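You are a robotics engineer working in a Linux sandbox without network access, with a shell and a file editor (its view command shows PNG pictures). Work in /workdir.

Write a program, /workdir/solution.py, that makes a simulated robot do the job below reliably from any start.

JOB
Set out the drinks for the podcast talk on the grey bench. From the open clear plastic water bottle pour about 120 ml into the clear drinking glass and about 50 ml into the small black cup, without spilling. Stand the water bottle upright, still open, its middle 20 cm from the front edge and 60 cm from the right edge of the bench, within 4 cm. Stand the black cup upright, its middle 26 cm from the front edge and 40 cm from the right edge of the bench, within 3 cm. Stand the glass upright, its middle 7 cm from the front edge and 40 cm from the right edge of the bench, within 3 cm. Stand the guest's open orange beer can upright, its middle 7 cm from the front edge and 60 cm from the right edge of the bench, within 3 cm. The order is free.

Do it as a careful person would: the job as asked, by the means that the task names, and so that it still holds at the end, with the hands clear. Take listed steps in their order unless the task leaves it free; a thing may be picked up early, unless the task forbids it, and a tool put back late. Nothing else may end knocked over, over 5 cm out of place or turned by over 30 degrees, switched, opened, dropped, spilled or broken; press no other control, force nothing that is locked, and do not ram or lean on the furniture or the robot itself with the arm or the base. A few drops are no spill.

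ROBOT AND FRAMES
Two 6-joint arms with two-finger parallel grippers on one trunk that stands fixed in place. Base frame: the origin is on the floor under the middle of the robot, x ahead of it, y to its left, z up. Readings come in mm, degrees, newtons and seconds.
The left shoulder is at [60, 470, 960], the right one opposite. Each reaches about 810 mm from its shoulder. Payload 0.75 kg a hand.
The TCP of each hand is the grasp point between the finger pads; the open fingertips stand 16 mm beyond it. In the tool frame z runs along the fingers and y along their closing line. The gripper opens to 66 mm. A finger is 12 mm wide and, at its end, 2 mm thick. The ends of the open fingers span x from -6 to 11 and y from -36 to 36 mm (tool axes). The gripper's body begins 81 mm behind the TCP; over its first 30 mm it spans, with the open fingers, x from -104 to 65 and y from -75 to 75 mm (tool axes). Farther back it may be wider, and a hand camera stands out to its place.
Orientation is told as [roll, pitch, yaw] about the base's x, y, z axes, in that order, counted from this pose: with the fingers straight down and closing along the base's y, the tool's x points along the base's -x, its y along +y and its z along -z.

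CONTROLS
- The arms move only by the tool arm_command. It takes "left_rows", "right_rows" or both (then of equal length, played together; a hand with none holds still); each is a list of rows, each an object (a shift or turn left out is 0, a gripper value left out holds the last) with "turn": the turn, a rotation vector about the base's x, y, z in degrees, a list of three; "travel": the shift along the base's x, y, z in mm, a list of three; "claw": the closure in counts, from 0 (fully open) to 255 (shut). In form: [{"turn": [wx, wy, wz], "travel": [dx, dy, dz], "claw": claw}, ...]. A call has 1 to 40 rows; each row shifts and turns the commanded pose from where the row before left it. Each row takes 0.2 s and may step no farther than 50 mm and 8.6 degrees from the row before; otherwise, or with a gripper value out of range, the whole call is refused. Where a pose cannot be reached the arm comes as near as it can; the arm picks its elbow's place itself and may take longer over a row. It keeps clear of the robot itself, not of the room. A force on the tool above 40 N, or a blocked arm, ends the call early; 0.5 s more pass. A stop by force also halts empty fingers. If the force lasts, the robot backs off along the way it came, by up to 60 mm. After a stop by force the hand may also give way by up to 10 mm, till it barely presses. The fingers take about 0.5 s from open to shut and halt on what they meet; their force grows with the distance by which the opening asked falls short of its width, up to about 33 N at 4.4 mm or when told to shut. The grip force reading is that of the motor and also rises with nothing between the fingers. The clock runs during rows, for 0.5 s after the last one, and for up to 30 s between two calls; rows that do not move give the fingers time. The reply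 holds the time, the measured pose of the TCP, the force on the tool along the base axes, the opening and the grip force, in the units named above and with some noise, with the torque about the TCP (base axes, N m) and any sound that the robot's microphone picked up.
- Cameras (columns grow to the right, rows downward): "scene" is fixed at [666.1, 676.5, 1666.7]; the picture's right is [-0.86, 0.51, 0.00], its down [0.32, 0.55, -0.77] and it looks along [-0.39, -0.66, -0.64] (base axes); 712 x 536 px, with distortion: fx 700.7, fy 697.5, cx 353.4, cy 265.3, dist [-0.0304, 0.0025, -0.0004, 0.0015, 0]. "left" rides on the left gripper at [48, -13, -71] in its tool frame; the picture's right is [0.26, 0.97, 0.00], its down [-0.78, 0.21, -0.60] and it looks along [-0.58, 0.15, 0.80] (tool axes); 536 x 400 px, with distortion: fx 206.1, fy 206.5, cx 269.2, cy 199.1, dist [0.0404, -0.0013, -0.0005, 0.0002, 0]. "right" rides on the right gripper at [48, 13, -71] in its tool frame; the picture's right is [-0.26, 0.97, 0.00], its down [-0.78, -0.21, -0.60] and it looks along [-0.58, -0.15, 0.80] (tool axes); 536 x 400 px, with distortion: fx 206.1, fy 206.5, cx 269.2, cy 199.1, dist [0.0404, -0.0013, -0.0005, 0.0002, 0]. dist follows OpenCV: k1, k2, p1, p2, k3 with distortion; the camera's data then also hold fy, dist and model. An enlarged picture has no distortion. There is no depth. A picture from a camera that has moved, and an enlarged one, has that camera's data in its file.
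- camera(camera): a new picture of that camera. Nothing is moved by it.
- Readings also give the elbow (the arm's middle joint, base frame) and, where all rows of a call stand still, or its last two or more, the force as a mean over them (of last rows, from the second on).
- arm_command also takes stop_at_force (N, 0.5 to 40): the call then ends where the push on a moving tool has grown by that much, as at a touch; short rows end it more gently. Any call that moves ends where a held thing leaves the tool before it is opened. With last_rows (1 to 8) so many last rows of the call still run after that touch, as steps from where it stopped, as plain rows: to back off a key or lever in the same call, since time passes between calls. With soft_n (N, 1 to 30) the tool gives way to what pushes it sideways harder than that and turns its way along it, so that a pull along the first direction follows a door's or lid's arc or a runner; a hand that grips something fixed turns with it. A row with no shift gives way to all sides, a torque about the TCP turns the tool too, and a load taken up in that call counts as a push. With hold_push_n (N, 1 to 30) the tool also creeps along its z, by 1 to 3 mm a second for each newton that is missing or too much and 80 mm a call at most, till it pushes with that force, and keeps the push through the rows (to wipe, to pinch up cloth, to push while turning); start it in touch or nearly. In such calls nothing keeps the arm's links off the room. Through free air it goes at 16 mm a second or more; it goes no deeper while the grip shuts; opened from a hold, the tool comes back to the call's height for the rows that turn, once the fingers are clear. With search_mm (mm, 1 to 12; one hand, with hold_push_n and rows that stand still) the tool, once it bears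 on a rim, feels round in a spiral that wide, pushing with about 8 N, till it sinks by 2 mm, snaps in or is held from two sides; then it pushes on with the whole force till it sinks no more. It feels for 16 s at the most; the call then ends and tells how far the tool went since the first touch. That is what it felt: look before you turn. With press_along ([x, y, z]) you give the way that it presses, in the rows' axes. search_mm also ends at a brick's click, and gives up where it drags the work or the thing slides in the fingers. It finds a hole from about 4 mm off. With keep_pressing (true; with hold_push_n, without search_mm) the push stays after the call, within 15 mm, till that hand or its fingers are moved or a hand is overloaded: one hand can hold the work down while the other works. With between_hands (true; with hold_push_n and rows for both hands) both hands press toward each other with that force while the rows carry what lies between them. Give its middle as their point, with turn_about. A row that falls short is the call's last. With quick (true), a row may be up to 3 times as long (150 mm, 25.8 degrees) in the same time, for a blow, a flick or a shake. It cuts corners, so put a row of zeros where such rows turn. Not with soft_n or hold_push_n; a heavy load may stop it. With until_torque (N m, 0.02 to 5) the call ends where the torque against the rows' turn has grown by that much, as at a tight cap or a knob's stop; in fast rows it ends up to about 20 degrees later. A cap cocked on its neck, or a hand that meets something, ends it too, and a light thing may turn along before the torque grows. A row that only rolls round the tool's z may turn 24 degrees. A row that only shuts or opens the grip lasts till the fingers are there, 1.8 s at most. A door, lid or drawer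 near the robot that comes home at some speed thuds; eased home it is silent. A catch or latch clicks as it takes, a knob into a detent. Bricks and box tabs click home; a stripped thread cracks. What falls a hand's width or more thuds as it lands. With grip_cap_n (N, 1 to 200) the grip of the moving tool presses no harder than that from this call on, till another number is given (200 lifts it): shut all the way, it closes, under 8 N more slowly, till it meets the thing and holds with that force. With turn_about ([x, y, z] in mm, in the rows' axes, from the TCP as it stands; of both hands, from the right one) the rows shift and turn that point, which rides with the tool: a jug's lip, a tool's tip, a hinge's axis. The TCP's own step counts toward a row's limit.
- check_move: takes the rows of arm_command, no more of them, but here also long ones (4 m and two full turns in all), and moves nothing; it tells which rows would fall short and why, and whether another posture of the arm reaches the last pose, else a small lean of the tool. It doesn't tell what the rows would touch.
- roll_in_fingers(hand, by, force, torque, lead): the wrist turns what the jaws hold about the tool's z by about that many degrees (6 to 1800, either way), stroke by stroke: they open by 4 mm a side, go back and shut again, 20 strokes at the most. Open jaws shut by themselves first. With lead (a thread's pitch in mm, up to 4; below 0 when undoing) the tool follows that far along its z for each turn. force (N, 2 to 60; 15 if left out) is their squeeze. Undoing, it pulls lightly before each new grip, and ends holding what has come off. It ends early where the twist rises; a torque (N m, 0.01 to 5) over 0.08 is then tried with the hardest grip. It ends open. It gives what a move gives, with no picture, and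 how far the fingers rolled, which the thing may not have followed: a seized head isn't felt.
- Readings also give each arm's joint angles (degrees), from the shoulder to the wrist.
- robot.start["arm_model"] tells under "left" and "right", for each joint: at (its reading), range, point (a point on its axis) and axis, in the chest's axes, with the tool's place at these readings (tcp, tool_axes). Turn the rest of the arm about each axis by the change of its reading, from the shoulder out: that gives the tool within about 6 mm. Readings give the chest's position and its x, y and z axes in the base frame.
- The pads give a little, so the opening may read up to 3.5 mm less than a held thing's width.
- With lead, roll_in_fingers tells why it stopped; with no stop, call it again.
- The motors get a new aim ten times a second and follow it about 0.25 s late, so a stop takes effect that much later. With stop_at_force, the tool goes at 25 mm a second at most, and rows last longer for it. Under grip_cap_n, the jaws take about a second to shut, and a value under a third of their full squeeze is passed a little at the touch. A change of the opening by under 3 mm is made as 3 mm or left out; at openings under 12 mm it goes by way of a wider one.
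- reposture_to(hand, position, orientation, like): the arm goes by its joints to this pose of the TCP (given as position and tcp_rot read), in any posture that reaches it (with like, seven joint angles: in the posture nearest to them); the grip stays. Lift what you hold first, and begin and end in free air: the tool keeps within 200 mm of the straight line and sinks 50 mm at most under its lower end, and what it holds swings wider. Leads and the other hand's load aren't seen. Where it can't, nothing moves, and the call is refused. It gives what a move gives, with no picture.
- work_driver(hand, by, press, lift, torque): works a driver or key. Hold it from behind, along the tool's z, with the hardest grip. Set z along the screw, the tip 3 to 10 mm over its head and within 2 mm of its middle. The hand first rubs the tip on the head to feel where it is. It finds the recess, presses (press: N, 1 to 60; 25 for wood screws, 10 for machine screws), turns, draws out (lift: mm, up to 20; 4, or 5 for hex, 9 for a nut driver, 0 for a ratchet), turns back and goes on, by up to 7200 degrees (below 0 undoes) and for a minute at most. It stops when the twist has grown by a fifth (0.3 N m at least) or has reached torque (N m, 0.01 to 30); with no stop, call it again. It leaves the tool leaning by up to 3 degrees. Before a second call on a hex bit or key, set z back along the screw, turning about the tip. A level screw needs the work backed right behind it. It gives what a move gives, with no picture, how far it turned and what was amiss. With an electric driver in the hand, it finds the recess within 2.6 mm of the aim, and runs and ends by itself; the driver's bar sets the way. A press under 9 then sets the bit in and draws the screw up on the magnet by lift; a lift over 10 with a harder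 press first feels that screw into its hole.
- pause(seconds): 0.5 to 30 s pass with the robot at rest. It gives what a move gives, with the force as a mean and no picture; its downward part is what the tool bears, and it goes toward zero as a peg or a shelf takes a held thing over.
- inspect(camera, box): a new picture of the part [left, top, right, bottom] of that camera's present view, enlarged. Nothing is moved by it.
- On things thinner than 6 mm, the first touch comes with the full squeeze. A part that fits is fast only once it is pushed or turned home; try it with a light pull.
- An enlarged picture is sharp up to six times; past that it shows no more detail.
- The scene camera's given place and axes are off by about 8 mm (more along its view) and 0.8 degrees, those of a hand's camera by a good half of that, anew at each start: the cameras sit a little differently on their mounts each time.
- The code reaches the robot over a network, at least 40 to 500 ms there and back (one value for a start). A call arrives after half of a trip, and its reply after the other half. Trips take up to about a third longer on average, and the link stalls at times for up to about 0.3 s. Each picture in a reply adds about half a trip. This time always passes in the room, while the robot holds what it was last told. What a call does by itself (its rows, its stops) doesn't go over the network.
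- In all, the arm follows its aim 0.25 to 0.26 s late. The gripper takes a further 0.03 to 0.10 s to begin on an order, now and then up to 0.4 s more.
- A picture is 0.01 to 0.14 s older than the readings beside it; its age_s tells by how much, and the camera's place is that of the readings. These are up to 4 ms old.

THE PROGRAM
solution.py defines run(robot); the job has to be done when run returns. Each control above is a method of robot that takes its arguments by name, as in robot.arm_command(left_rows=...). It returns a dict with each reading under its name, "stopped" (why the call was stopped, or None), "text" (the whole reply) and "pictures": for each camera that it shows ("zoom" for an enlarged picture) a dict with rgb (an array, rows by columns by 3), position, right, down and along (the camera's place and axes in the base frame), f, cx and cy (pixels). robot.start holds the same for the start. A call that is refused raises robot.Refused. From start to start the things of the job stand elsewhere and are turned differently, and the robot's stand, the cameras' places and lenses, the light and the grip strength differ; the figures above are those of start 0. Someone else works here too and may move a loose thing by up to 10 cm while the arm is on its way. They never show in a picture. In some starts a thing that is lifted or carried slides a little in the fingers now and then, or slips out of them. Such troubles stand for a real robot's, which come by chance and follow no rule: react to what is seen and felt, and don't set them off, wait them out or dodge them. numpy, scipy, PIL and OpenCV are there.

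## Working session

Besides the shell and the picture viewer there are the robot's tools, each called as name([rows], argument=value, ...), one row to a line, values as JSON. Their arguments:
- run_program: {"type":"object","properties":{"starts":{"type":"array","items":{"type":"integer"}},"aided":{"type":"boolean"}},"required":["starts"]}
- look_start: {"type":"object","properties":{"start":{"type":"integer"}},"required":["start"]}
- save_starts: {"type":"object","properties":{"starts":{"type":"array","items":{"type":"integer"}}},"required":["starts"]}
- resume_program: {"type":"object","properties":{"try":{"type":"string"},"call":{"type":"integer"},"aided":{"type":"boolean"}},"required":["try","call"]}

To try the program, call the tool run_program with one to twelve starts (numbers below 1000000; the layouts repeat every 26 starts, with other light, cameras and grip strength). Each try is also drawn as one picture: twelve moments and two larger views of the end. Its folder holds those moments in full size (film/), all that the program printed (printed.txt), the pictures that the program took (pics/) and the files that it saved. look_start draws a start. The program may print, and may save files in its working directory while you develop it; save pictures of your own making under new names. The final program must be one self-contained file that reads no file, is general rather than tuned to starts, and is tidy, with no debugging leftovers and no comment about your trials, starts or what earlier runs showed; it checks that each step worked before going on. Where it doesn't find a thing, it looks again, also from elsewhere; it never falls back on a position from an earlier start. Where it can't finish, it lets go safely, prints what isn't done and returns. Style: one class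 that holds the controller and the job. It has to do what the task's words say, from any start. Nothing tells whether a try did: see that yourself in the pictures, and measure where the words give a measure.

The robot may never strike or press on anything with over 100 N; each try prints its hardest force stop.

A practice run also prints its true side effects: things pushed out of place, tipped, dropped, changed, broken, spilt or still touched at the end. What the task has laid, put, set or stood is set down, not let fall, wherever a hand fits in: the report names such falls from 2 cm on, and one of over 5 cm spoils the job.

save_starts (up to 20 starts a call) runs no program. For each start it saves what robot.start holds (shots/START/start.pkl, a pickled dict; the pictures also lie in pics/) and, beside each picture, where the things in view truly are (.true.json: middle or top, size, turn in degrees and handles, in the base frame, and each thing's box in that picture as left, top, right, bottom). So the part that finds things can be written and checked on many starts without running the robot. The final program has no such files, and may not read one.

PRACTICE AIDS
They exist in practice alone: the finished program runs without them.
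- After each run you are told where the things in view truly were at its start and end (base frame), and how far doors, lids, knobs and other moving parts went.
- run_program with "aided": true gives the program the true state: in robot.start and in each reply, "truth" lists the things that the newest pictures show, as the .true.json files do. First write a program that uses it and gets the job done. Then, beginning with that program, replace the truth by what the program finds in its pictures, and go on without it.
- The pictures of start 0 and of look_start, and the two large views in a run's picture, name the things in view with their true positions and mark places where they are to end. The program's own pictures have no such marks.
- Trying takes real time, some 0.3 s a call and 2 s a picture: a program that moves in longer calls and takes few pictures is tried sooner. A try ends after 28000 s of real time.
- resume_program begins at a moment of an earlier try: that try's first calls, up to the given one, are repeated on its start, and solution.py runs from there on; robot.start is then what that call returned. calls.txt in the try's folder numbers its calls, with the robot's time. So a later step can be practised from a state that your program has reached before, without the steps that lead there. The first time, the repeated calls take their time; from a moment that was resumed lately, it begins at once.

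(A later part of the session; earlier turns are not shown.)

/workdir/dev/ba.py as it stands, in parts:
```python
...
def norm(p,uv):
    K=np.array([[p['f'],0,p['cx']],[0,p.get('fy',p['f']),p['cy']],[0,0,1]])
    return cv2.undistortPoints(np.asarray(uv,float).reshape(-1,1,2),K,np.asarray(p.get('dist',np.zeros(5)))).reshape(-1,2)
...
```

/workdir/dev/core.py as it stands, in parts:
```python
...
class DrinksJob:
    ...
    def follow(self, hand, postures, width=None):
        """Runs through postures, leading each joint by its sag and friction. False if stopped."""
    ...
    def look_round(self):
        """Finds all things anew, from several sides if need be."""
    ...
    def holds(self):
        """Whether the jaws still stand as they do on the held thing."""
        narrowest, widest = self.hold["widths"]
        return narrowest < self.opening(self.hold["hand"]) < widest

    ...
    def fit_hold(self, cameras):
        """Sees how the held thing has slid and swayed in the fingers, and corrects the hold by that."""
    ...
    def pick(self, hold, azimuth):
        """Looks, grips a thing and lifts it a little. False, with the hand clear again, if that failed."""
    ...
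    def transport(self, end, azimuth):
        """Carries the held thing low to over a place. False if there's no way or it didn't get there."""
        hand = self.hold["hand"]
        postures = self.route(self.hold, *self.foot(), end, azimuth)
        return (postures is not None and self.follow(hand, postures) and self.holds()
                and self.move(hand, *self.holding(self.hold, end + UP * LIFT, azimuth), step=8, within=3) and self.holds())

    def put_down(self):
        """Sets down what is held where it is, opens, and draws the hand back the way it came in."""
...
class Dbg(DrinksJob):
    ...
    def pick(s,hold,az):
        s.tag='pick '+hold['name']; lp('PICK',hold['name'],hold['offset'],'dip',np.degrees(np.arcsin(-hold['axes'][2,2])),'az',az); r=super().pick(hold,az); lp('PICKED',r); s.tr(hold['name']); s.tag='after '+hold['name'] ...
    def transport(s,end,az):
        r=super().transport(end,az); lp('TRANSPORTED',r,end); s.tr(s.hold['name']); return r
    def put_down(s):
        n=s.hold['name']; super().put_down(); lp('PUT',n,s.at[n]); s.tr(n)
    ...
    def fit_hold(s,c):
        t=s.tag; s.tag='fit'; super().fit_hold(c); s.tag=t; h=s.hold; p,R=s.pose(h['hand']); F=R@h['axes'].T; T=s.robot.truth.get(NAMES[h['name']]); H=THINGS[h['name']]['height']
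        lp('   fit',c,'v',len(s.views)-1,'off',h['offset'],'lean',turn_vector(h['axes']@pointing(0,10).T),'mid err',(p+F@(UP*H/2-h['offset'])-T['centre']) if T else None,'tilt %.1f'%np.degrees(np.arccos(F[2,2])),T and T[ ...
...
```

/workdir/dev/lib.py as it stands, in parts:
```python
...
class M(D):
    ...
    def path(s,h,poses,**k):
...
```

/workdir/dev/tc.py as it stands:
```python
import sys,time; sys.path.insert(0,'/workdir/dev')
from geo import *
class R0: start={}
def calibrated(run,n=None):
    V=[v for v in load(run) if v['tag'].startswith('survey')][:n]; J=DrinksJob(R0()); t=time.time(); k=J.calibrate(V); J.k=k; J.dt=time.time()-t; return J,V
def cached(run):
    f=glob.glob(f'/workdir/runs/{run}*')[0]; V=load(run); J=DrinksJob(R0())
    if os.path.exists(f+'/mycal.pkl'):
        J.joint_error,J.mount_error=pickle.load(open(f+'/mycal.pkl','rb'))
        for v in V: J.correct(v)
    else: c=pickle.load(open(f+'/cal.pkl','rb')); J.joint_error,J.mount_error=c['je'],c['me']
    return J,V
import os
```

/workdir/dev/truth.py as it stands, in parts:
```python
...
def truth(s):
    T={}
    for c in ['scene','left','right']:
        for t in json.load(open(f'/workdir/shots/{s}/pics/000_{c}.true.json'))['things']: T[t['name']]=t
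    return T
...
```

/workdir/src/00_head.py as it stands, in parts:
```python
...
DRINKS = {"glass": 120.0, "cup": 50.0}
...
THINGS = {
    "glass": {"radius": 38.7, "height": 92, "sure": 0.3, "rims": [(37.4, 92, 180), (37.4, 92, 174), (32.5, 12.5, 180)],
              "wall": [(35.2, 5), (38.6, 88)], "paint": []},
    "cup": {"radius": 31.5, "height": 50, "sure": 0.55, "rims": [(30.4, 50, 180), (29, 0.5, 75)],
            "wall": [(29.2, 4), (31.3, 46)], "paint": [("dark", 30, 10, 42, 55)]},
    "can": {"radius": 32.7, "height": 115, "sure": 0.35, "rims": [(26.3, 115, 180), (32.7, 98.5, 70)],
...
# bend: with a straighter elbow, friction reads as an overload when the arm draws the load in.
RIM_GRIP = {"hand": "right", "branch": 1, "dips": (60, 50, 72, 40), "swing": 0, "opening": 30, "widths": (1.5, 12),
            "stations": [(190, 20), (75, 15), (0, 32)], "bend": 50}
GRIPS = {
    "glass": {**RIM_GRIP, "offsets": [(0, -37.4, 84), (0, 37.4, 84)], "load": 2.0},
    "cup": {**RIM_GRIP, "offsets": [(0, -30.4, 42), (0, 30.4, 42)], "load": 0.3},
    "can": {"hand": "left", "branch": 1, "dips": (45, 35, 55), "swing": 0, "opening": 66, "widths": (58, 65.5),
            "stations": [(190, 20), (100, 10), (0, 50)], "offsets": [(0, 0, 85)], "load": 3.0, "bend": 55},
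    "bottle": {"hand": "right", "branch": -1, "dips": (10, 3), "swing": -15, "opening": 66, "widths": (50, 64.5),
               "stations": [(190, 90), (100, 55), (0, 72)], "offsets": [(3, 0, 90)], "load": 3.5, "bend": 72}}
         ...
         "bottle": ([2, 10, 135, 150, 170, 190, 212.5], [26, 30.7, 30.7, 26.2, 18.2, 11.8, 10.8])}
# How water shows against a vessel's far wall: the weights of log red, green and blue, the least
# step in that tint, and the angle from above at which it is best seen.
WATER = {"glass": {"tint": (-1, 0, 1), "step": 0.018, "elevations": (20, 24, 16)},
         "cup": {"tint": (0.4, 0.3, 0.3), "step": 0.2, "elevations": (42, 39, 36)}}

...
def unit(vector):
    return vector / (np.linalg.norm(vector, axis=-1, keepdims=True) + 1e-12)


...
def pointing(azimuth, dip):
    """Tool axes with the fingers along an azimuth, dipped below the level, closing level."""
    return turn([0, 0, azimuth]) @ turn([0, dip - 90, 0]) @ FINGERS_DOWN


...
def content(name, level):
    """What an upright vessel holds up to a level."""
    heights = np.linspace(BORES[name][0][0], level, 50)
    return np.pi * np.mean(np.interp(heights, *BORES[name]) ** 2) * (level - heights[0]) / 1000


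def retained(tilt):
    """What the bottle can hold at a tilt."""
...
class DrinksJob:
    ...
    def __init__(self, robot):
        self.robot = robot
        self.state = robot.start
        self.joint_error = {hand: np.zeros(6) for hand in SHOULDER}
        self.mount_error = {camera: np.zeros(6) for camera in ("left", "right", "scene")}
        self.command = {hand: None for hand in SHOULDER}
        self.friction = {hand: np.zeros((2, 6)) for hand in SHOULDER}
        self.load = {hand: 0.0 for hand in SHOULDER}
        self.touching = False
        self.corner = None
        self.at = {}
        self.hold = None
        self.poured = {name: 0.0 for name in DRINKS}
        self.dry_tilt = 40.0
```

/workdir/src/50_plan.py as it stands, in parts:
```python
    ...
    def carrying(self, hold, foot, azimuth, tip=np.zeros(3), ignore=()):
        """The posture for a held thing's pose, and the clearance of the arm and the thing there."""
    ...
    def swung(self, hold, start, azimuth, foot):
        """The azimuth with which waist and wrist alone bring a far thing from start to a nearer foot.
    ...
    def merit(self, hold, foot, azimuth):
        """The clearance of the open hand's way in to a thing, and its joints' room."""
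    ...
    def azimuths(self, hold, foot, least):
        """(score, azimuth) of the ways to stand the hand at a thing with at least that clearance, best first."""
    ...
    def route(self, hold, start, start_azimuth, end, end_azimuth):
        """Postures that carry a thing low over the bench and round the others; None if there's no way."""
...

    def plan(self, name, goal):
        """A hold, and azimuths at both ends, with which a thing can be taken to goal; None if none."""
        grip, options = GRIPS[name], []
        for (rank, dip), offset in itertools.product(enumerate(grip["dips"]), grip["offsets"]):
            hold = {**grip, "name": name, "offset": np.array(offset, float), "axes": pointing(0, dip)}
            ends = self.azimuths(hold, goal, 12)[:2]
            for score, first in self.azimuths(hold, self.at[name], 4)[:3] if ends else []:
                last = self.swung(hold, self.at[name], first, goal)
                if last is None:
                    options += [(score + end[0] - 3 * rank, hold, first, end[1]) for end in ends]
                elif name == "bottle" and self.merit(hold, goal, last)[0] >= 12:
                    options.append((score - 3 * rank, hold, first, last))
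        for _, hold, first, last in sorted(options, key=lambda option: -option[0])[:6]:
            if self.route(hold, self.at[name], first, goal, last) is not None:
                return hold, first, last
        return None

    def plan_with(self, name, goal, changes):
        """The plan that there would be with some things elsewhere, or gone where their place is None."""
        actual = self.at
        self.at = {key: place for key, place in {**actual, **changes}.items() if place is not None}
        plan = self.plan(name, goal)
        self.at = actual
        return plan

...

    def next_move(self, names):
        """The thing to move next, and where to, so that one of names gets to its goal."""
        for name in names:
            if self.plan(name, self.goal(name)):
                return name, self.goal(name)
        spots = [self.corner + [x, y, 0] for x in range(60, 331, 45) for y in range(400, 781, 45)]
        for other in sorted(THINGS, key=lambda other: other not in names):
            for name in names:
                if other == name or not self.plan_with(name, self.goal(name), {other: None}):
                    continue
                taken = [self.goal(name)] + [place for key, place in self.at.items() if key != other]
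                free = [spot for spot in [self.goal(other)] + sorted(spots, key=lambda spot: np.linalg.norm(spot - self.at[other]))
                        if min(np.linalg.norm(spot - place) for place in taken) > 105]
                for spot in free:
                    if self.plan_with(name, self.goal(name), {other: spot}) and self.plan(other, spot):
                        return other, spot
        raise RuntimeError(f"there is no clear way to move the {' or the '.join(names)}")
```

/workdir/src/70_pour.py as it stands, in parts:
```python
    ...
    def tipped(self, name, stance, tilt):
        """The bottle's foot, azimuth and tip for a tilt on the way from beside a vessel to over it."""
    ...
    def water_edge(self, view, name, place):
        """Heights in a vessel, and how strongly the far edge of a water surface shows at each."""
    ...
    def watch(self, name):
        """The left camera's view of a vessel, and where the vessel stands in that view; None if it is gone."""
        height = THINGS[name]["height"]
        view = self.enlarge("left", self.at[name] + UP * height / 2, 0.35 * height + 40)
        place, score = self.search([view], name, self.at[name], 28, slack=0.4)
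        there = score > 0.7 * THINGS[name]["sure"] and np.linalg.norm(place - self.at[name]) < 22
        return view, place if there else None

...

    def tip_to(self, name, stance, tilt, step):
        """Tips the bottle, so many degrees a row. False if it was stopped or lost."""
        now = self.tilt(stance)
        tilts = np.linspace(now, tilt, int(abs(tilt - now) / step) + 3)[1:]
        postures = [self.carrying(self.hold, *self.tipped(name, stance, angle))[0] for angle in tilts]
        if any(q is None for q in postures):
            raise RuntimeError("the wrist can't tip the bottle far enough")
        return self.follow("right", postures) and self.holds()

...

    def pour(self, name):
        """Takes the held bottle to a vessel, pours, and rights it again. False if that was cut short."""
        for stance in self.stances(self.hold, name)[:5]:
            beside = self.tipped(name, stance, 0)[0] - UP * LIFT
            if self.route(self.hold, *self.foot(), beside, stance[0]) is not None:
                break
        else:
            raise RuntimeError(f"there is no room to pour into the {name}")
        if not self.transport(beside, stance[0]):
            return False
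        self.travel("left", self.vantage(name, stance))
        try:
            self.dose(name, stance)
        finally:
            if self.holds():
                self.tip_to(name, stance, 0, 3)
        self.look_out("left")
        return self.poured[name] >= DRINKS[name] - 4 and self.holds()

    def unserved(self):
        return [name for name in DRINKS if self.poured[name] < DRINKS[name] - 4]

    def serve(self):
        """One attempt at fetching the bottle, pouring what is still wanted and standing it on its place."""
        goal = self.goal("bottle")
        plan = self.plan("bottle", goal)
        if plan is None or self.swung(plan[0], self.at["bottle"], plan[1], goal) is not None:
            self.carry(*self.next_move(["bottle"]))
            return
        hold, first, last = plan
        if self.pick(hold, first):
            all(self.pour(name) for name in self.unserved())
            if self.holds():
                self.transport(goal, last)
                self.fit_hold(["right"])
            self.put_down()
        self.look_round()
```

resume_program(try="028_start32", call=275, aided=true)

```text
start 32: the program ran to its end; ended at 394 s after 28 calls; force stops 0; side effects: water bottle tipped; gel cup tipped; spilled 65 ml or g; gel cup is still touched; something was spilt; picture: runs/032_start32/film.png
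truly, at the start (base frame, mm): water bottle middle [572.0, -99.0, 1021.0], turned 20.0 degrees; glass middle [551.0, -244.0, 961.0], turned -179.0 degrees; mixing cup middle [418.0, -251.0, 940.0], turned -95.0 degrees; open beer can middle [342.0, 142.0, 972.0], turned -87.0 degrees; green spray bottle trigger middle [628.0, 474.0, 1105.0], turned to -0.0 degrees (shut 0.0, open 20.0); green spray bottle middle [598.0, 463.0, 1032.0], turned -160.0 degrees; face towel middle [471.0, -476.0, 918.0], its own corners [[316.0, -317.0, 918.0], [313.0, -620.0, 921.0], [617.0, -628.0, 918.0], [619.0, -326.0, 918.0]], 100% lying open; hair dryer middle [617.0, 268.0, 942.0], turned -90.0 degrees; cutting comb middle [615.0, 600.0, 917.0], turned 0.0 degrees; neck brush middle [700.0, 525.0, 980.0], turned -90.0 degrees; desk microphone middle [600.0, 745.0, 1022.0], turned -90.0 degrees; hair dryer switch middle [612.0, 227.0, 968.0], slid to 0.0 (shut 0.0, open 12.0); towel warmer door middle [691.0, -445.0, 1062.0], turned to -0.0 degrees (shut 0.0, open 88.0)
truly, at the end (base frame, mm): water bottle middle [352.0, 49.0, 946.0], turned 41.0 degrees; glass middle [311.0, -252.0, 961.0], turned -162.0 degrees; mixing cup middle [486.0, -215.0, 1001.0], turned -158.0 degrees; open beer can middle [307.0, -29.0, 972.0], turned -102.0 degrees; UV steriliser power key middle [698.0, -155.0, 943.0], slid to -0.0 (shut 0.0, open 2.0); UV steriliser door middle [691.0, -35.0, 1046.0], turned to -0.0 degrees (shut 0.0, open 88.0); lid middle [500.0, 80.0, 921.0], turned -90.0 degrees; stock cabinet top drawer middle [491.0, -345.0, 765.0], slid to 0.0 (shut 0.0, open 430.0); face towel middle [471.0, -476.0, 918.0], its own corners [[316.0, -317.0, 918.0], [313.0, -620.0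, 921.0], [617.0, -628.0, 918.0], [619.0, -326.0, 918.0]], 100% lying open; towel warmer door middle [691.0, -445.0, 1062.0], turned to -0.0 degrees (shut 0.0, open 88.0); UV steriliser middle [810.0, -35.0, 1015.0], turned -90.0 degrees; towel warmer middle [810.0, -445.0, 1035.0], turned -90.0 degrees; hair dryer switch middle [612.0, 227.0, 968.0], slid to 0.0 (shut 0.0, open 12.0); hair dryer middle [617.0, 268.0, 942.0], turned -90.0 degrees
truly, parts that move: green spray bottle trigger turns from 0 (shut) to 20 (open) degrees: -0 at the start, -0 to -0 on the way, -0 at the end; hair dryer switch slides from 0 (shut) to 12 (open) mm: 0 at the start, 0 to 0 on the way, 0 at the end; towel warmer door turns from 0 (shut) to 88 (open) degrees: -0 at the start, -0 to -0 on the way, -0 at the end; UV steriliser power key slides from 0 (shut) to 2 (open) mm: -0 at the start, -0 to -0 on the way, -0 at the end; stock cabinet top drawer slides from 0 (shut) to 430 (open) mm: 0 at the start, 0 to 0 on the way, 0 at the end; UV steriliser door turns from 0 (shut) to 88 (open) degrees: -0 at the start, -0 to -0 on the way, -0 at the end; towel warmer power key slides from 0 (shut) to 2 (open) mm: -0 at the start, -0 to -0 on the way, -0 at the end; stock cabinet second drawer slides from 0 (shut) to 430 (open) mm: 0 at the start, 0 to 0 on the way, 0 at the end
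111
```

```bash
cd /workdir
cat dev/truth.py dev/tp.py; python3 - <<'E'
import sys; sys.path.insert(0,'/workdir/dev')
from truth import *
E
```

```text
import json, numpy as np
def truth(s):
    T={}
    for c in ['scene','left','right']:
        for t in json.load(open(f'/workdir/shots/{s}/pics/000_{c}.true.json'))['things']: T[t['name']]=t
    return T
def offset(T):
    o=None
    if 'face towel' in T: o=np.array(T['face towel']['centre'][:2])-[521,-426]
    elif 'hair dryer' in T: o=np.array(T['hair dryer']['centre'][:2])-[667,318]
    elif 'green spray bottle' in T: o=np.array(T['green spray bottle']['centre'][:2])-[647,513]
    if o is None: return np.array([np.nan,np.nan])
    return np.round(o/50)*50
if __name__=='__main__':
  import pickle
  SL=np.array([60,470]);SR=np.array([60,-470])
  for s in range(26):
    T=truth(s); o=np.nan_to_num(offset(T),nan=1); d=pickle.load(open(f'/workdir/shots/{s}/start.pkl','rb'))
    out=f'{s:2d} o{o.astype(int)} '
    for n,k,g in [('water bottle','B',(490,0)),('glass','G',(360,-200)),('mixing cup','C',(550,-200)),('open beer can','K',(360,0))]:
        if n in T:
            p=np.array(T[n]['centre'][:2]); g=g+o
            out+=f"{k}({p[0]-o[0]:.0f},{p[1]-o[1]:.0f}) R{np.linalg.norm(p-SR):.0f}/{np.linalg.norm(g-SR):.0f} "+(f"L{np.linalg.norm(p-SL):.0f}/{np.linalg.norm(g-SL):.0f} " if k in 'BK' else '')
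    print(out,'cam',np.round(d['pictures']['scene']['position']).astype(int))
import sys,time; sys.path.insert(0,'/workdir/dev')
from tc import *
import truth as tr
rng=np.random.default_rng(int(os.environ.get('SEED',0)))
def world(s):
    T=tr.truth(s); o=np.nan_to_num(tr.offset(T)) if s!=9 else np.array([50,-100]); J=DrinksJob(R0()); J.corner=np.array([290+o[0],-600+o[1],BENCH])
    J.at={n:np.r_[T[NAMES[n]]['centre'][:2],BENCH] for n in THINGS if NAMES[n] in T}; return J
if __name__=='__main__':
 for s in (map(int,sys.argv[1:]) if sys.argv[1:] else range(26)):
    J=world(s)
    if len(J.at)<4 or np.isnan(J.corner[0]): print(s,'incomplete',list(J.at),J.corner); continue
    out=f'{s} {J.corner[:2]} '; t=time.time()
    _='surv %d '%min(J.clearance(J.balls(h,a+(b-a)*k)) for h in SURVEY for P in [[np.array([0,-19,91,0,109,0.])]+[np.array(q,float) for q in SURVEY[h]]+[REST]] for a,b in zip(P,P[1:]) for k in np.linspace(0,1,10))
    try:
      for names in(['cup','glass'],'pour',['bottle'],['can']):
        if names=='pour':
          while True:
            g=J.goal('bottle'); plan=J.plan('bottle',g)
            if plan is None or J.swung(plan[0],J.at['bottle'],plan[1],g) is not None:
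                n,g=J.next_move(['bottle']); h,a,b=J.plan(n,g); r=J.route(h,J.at[n],a,g,b); S=SHOULDER[h['hand']]
                out+='| PRE %s%s d%d %d/%d q3 %d-%d '%(n[:3],(g-J.corner)[:2],round(np.degrees(np.arcsin(-h['axes'][2,2]))),round(a-bearing(J.at[n]-S)),round(b-bearing(g-S)),min(q[2] for q in r),max(q[2] for q in r)); J.at[n]=g; continue
            h,a,b=plan; J.hold=h; f=J.at.pop('bottle'); out+='| B d%d q3 %d'%(round(np.degrees(np.arcsin(-h['axes'][2,2]))),J.carrying(h,f+UP*LIFT,a)[0][2])
            for n in DRINKS:
                S=J.stances(h,n)
                for k,st in enumerate(S[:5]):
                    e=J.tipped(n,st,0)[0]-UP*LIFT
                    if J.route(h,f,a,e,st[0]): break
                else: raise RuntimeError('no stance %s %d'%(n,len(S)))
                f,a=e,st[0]; q=J.vantage(n,st); p,R=forward('left',q); eye=p+R@CAMERA_PLACE['left']-J.at[n]-UP*.8*THINGS[n]['height']
                out+=' %s #%d/%d %d/%d v%d/%d'%(n[0],k,len(S),round(st[0]-bearing(J.at[n]-SHOULDER['right'])),st[1],np.linalg.norm(eye),round(np.degrees(np.arcsin(unit(eye)[2]))))
            if not J.route(h,f,a,g,b): raise RuntimeError('no way back')
            J.at['bottle']=g; break
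          continue
        while (todo:=[n for n in names if np.linalg.norm(J.at[n]-J.goal(n))>16]):
            n,g=J.next_move(todo); h,a,b=J.plan(n,g); r=J.route(h,J.at[n],a,g,b); S=SHOULDER[h['hand']]
            out+='| %s%s d%d s%+d %d/%d q%d '%(n[:3],'' if np.linalg.norm(g-J.goal(n))<1 else str((g-J.corner)[:2]),round(np.degrees(np.arcsin(-h['axes'][2,2]))),np.sign(h['offset'][1]),round(a-bearing(J.at[n]-S)),round(b-bearing(g-S)),min(q[2] for q in r)); J.at[n]=g+np.r_[rng.uniform(-11,11,2),0]
    except RuntimeError as e: out+='FAIL '+str(e)
    print(out,'%.0fs'%(time.time()-t))
```

```bash
cd /workdir && python3 dev/truth.py; python3 dev/tp.py 4 0 24 7 19 25
```

```text
 0 o[0 0] B(572,53) R732/637 L660/637 G(508,-100) R581/404 C(386,-22) R554/559 K(335,279) R798/558 L335/558  cam [ 666  676 1667]
 1 o[   0 -100] B(544,53) R643/567 L708/714 G(606,-164) R584/345 C(331,-69) R405/519 K(459,255) R742/476 L508/644  cam [ 342  675 1850]
 2 o[ -50 -100] B(545,-5) R568/530 L721/685 G(560,-157) R498/302 C(316,-96) R343/472 K(460,110) R594/447 L578/622  cam [ 225  616 1879]
 3 o[   0 -100] B(591,19) R658/567 L765/714 G(612,-133) R601/345 C(479,-192) R455/519 K(433,126) R621/476 L580/644  cam [-287 -509 1274]
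 4 o[0 0] B(622,48) R764/637 L703/637 G(569,-159) R596/404 C(402,-166) R458/559 K(408,256) R805/558 L409/558  cam [ 404  673 1802]
 5 o[0 0] B(526,-39) R635/637 L690/637 G(559,-173) R581/404 C(436,-202) R462/559 K(327,229) R748/558 L360/558  cam [ 125  576 1823]
 6 o[-50 -50] B(622,-49) R632/566 L765/644 G(601,-194) R541/333 C(468,-201) R420/492 K(392,192) R674/489 L433/577  cam [-111 1096 1733]
 7 o[ 50 -50] B(590,-39) R694/638 L806/708 G(550,-194) R585/413 C(399,-201) R446/583 K(351,287) R785/547 L413/627  cam [ 892 -481 1654]
 8 o[0 0] B(601,-53) R683/637 L752/637 G(439,-184) R475/404 C(315,-85) R462/559 K(380,178) R723/558 L433/558  cam [-280 -320 1460]
 9 o[1 1] B(611,-138) R645/638 L820/637 G(633,-269) R609/405 C(509,-251) R501/561 K(468,115) R715/559 L541/557  cam [ 654  599 1849]
10 o[0 0] B(552,12) R689/637 L672/637 G(598,-145) R629/404 C(410,-163) R466/559 K(364,99) R645/558 L480/558  cam [ -32  581 1702]
11 o[-50 -50] B(519,-1) R586/566 L662/644 G(480,-93) R494/333 C(372,-101) R413/492 K(471,288) R795/489 L429/577  cam [-189 -375 1700]
12 o[   0 -100] B(520,45) R620/567 L698/714 G(617,-193) R584/345 C(469,-205) R441/519 K(351,159) R604/476 L504/644  cam [ 362 -563 1830]
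13 o[-50 -50] B(576,-10) R621/566 L706/644 G(438,-113) R449/333 C(337,-24) R456/492 K(376,295) R763/489 L348/577  cam [ 681 -506 1626]
14 o[-50 -50] B(566,-1) R619/566 L692/644 G(602,-116) R578/333 C(327,-97) R389/492 K(330,130) R592/489 L448/577  cam [ 792 -506 1570]
15 o[   0 -150] B(556,-64) R558/536 L845/755 G(568,-196) R523/323 C(386,-128) R378/504 K(472,244) R698/439 L558/689  cam [ 914  -75 1907]
16 o[-50 -50] B(520,-18) R574/566 L676/644 G(475,-168) R444/333 C(352,-89) R410/492 K(356,224) R689/489 L385/577  cam [-306 -373 1572]
17 o[  0 -50] B(533,24) R649/601 L685/675 G(553,-113) R581/372 C(357,-103) R434/537 K(440,206) R732/516 L493/600  cam [ 862 -219 1860]
18 o[-50 -50] B(610,-10) R647/566 L729/644 G(621,-125) R590/333 C(381,-135) R393/492 K(403,302) R779/489 L365/577  cam [ 620 -539 1684]
19 o[ 50 -50] B(609,-51) R704/638 L828/708 G(493,-169) R544/413 C(368,-209) R416/583 K(345,180) R687/547 L477/627  cam [ -57 1094 2277]
20 o[-50 -50] B(518,31) R608/566 L637/644 G(578,-190) R521/333 C(359,-135) R378/492 K(329,165) R625/489 L417/577  cam [ 302  664 1840]
21 o[-50 -50] B(530,10) R601/566 L661/644 G(560,-88) R559/333 C(358,-175) R349/492 K(418,298) R781/489 L380/577  cam [ -27  593 1757]
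22 o[ -50 -100] B(588,31) R624/530 L720/685 G(522,-151) R467/302 C(335,-36) R403/472 K(358,129) R557/447 L506/622  cam [-114 -127 2276]
23 o[0 0] B(543,22) R689/637 L659/637 G(525,-88) R602/404 C(367,-219) R397/559 K(396,264) R807/558 L394/558  cam [-157 -324 1653]
24 o[0 0] B(574,52) R733/637 L663/637 G(538,-137) R583/404 C(379,-120) R474/559 K(369,106) R654/558 L477/558  cam [ 657  719 1670]
25 o[0 0] B(588,-24) R691/637 L723/637 G(548,-155) R581/404 C(328,-65) R486/559 K(463,141) R732/558 L520/558  cam [ 622  719 1621]
4 [ 290. -600.] | gla[330. 490.] d50 s-1 0/0 q42 | cup d60 s-1 0/0 q79 | gla d40 s-1 0/10 q60 | PRE gla[105. 400.] d60 0/0 q3 105-108 | PRE bot[200. 600.] d3 -15/-64 q3 42-42 | B d10 q3 90 g #0/32 5/75 v259/20 c #0/7 15/75 v259/42| can d45 s+0 0/0 q90  10s
0 [ 290. -600.] | cup d60 s-1 0/0 q79 | gla d60 s+1 0/0 q64 | PRE bot[200. 600.] d10 -15/-54 q3 56-56 | B d10 q3 90 g #0/34 5/75 v259/20 c #0/6 -10/75 v259/42| can d45 s+0 0/0 q90  6s
24 [ 290. -600.] | gla d60 s-1 0/0 q64 | cup d60 s+1 -40/0 q71 | PRE bot[200. 600.] d10 15/55 q3 56-56 | B d10 q3 90 g #0/34 5/75 v259/20 c #0/6 -10/75 v259/42| can d45 s+0 0/0 q90  6s
7 [ 340. -650.] | gla[195. 490.] d60 s-1 0/0 q63 | cup d60 s-1 0/0 q71 | gla d60 s-1 0/0 q74 | PRE bot[200. 600.] d10 -25/-47 q3 66-66 | B d10 q3 90 g #0/35 5/75 v259/20 c #0/6 -10/75 v339/42| can d45 s+0 0/0 q69  7s
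19 [ 340. -650.] | gla[195. 490.] d60 s-1 0/0 q69 | cup d60 s-1 0/0 q71 | gla d60 s-1 0/0 q67 | PRE bot[200. 600.] d10 -25/-50 q3 62-62 | B d10 q3 90 g #0/34 5/75 v259/20 c #0/7 -10/75 v379/42| can d45 s+0 0/0 q69  9s
25 [ 290. -600.] | gla d60 s-1 0/0 q64 | cup d60 s+1 0/0 q72 | B d10 q3 73 g #0/33 5/75 v259/20 c #0/7 -10/75 v259/42| can d45 s+0 0/0 q90  5s
```

```bash
cd /workdir && rm -rf /tmp/src_bak2 && cp -r src /tmp/src_bak2 && python3 - <<'E'
import re
def sub(path, old, new):
    s=open(path).read(); assert s.count(old)==1,(path,old[:50],s.count(old)); open(path,'w').write(s.replace(old,new))
def between(path, start, end, new):
    s=open(path).read(); a=s.index(start); b=s.index(end,a) if end else len(s); open(path,'w').write(s[:a]+new+s[b:])

P='src/70_pour.py'
between(P,'    def tip_to(self','    def pour(self','''    def tip_to(self, name, stance, tilt):
        """Tips the bottle, easing off towards the end. False if it was stopped or lost."""
        way = tilt - self.tilt(stance)
        short = np.r_[0, np.cumsum(np.minimum(0.3 + 0.12 * np.arange(60), 3))]
        tilts = tilt - np.sign(way) * short[short <= abs(way)][::-1]
        postures = [self.carrying(self.hold, *self.tipped(name, stance, angle))[0] for angle in tilts]
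        if any(q is None for q in postures):
            raise RuntimeError("the wrist can't tip the bottle far enough")
        return self.follow("right", postures) and self.holds()

    def gauge(self, name, background, sip):
        """What a vessel holds after a sip, read once its water has come to rest; None if the vessel is gone."""
        had, readings = self.poured[name], []
        for _ in range(5):
            self.state = self.robot.pause(seconds=1.5)
            view, place = self.watch(name)
            if place is None:
                return None
            heights, steps = self.water_edge(view, name, place)
            contents = np.array([content(name, height) for height in heights])
            steps = (steps - background) * (contents > had - 15) * (contents < had + 90)
            if steps.max() > WATER[name]["step"]:
                readings.append(contents[steps.argmax()])
            elif had < 10 and not readings:
                return had
            if len(readings) > 1 and abs(readings[-1] - readings[-2]) < 3:
                return np.mean(readings[-2:])
        return np.median(readings) if readings else had + sip

    def dose(self, name, stance):
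        """Pours sip by sip, tipping the bottle back after each, until a vessel has its drink.

        brink is what the bottle retains at the tilt where it begins to drip. Since the water
        is slow to run out, a sip needs more tilt than its volume alone would ask for.
        """
        for tilt in (0, 60):
            if not self.tip_to(name, stance, tilt):
                return
            view, place = self.watch(name)
            if place is None:
                return
            along = unit((place - view["place"]) * [1, 1, 0])
            self.at[name] = place + along * (along @ (self.at[name] - place))
        background = self.water_edge(view, name, place)[1].clip(0, None) * (self.poured[name] == 0)
        tilts = np.arange(55.0, 103.0)
        retention = np.array([retained(tilt) for tilt in tilts])
        self.brink += 30
        while name in self.unserved():
            believed = retained(self.tilt(stance))
            self.fit_hold(["right", "left"])
            self.brink += retained(self.tilt(stance)) - believed
            if self.brink < retention[-1] + 5:
                raise RuntimeError("the bottle is empty")
            sip = np.clip(0.7 * (DRINKS[name] - self.poured[name]), 5, WATER[name]["sip"])
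            if not self.tip_to(name, stance, np.interp(1.7 * sip - self.brink, -retention, tilts)):
                return
            self.state = self.robot.pause(seconds=1.5)
            tilt = self.tilt(stance)
            if not self.tip_to(name, stance, tilt - 3.5):
                return
            poured = self.gauge(name, background, sip)
            if poured is None:
                return
            self.brink = retained(tilt) + 0.7 * max(poured - self.poured[name], 0)
            self.poured[name] = poured

''')
sub(P,'self.tip_to(name, stance, 0, 3)','self.tip_to(name, stance, 0)')
sub(P,'return self.poured[name] >= DRINKS[name] - 4 and self.holds()','return name not in self.unserved() and self.holds()')
between(P,'    def serve(self',None,'''    def pouring_plan(self):
        """A plan in which the right hand fetches the bottle and is free to pour with it; None if none."""
        goal = self.goal("bottle")
        plan = self.plan("bottle", goal)
        fit = plan and plan[0]["hand"] == "right" and self.swung(plan[0], self.at["bottle"], plan[1], goal) is None
        return plan if fit else None

    def serve(self, hold, first, last):
        """One attempt at fetching the bottle, pouring what is still wanted and standing it on its place."""
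        if self.pick(hold, first):
            all(self.pour(name) for name in self.unserved())
            if self.holds():
                self.transport(self.goal("bottle"), last)
            self.put_down()
        self.look_round()
''')

P='src/00_head.py'
sub(P,'''# How water shows against a vessel's far wall: the weights of log red, green and blue, the least
# step in that tint, and the angle from above at which it is best seen.
WATER = {"glass": {"tint": (-1, 0, 1), "step": 0.018, "elevations": (20, 24, 16)},
         "cup": {"tint": (0.4, 0.3, 0.3), "step": 0.2, "elevations": (42, 39, 36)}}''',
'''# How water shows against a vessel's far wall: the weights of log red, green and blue, the least
# step in that tint, and the angles from above at which it is best seen; the largest sip it takes.
WATER = {"glass": {"tint": (-1, 0, 1), "step": 0.018, "elevations": (20, 16, 24), "sip": 28},
         "cup": {"tint": (0.4, 0.3, 0.3), "step": 0.2, "elevations": (42, 39, 36), "sip": 20}}''')
sub(P,'self.dry_tilt = 40.0','self.brink = retained(55)')
sub(P,'RIM_GRIP = {"hand": "right",','RIM_GRIP = {"hands": ("right", "left"),')
sub(P,'"can": {"hand": "left",','"can": {"hands": ("left", "right"),')
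sub(P,'"bottle": {"hand": "right",','"bottle": {"hands": ("right", "left"),')

P='src/50_plan.py'
between(P,'    def plan(self','    def plan_with(self','''    def plan(self, name, goal):
        """A hold, and azimuths at both ends, with which a thing can be taken to goal; None if none."""
        grip = GRIPS[name]
        for hand in grip["hands"]:
            options = []
            for (rank, dip), offset in itertools.product(enumerate(grip["dips"]), grip["offsets"]):
                hold = {**grip, "name": name, "hand": hand, "offset": np.array(offset, float), "axes": pointing(0, dip)}
                starts = self.azimuths(hold, self.at[name], 4)[:3]
                ends = self.azimuths(hold, goal, 12)[:2] if starts else []
                for score, first in starts:
                    last = self.swung(hold, self.at[name], first, goal)
                    if last is None:
                        options += [(score + end[0] - 3 * rank, hold, first, end[1]) for end in ends]
                    elif self.merit(hold, goal, last)[0] >= 12:
                        options.append((score - 3 * rank - 30, hold, first, last))
            for _, hold, first, last in sorted(options, key=lambda option: -option[0])[:6]:
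                if self.route(hold, self.at[name], first, goal, last) is not None:
                    return hold, first, last
        return None

''')
between(P,'    def next_move(self',None,'''    def next_move(self, names):
        """The thing to move next, and where to, so that one of names gets to its goal."""
        for name in names:
            if self.plan(name, self.goal(name)):
                return name, self.goal(name)
        spots = [self.corner + [x, y, 0] for x in range(60, 331, 45) for y in range(400, 781, 45)]
        for other, name in itertools.product(sorted(THINGS, key=lambda other: other not in names), names):
            if other != name and not self.plan_with(name, self.goal(name), {other: None}):
                continue
            taken = [place for key, place in {**self.at, None: self.goal(name)}.items() if key != other]
            nearest = sorted(spots, key=lambda spot: np.linalg.norm(spot - self.at[other]))
            free = [spot for spot in [self.goal(other)] + nearest if min(np.linalg.norm(spot - place) for place in taken) > 105]
            for spot in free[:25]:
                if self.plan(other, spot) and self.plan_with(name, self.goal(name), {other: spot}):
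                    return other, spot
        raise RuntimeError(f"there is no clear way to move the {' or the '.join(names)}")
''')
E
cat dev/tc.py | head -20; python3 - <<'E'
import sys; sys.path.insert(0,'/workdir/dev')
from truth import *
import itertools
N=['water bottle','glass','mixing cup','open beer can']; D={}
for s in range(26):
    T=truth(s)
    for a,b in itertools.combinations(N,2):
        if a in T and b in T: D.setdefault((a,b),[]).append(np.linalg.norm(np.subtract(T[a]['centre'][:2],T[b]['centre'][:2])))
for k,v in D.items(): print(k,np.sort(v)[:4].round())
E
```

```text
import sys,time; sys.path.insert(0,'/workdir/dev')
from geo import *
class R0: start={}
def calibrated(run,n=None):
    V=[v for v in load(run) if v['tag'].startswith('survey')][:n]; J=DrinksJob(R0()); t=time.time(); k=J.calibrate(V); J.k=k; J.dt=time.time()-t; return J,V
def cached(run):
    f=glob.glob(f'/workdir/runs/{run}*')[0]; V=load(run); J=DrinksJob(R0())
    if os.path.exists(f+'/mycal.pkl'):
        J.joint_error,J.mount_error=pickle.load(open(f+'/mycal.pkl','rb'))
        for v in V: J.correct(v)
    else: c=pickle.load(open(f+'/cal.pkl','rb')); J.joint_error,J.mount_error=c['je'],c['me']
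    return J,V
import os
('water bottle', 'glass') [100. 102. 111. 116.]
('water bottle', 'mixing cup') [152. 178. 182. 182.]
('water bottle', 'open beer can') [143. 191. 204. 204.]
('glass', 'mixing cup') [108. 125. 126. 131.]
('glass', 'open beer can') [285. 296. 308. 315.]
('mixing cup', 'open beer can') [167. 226. 227. 246.]
```

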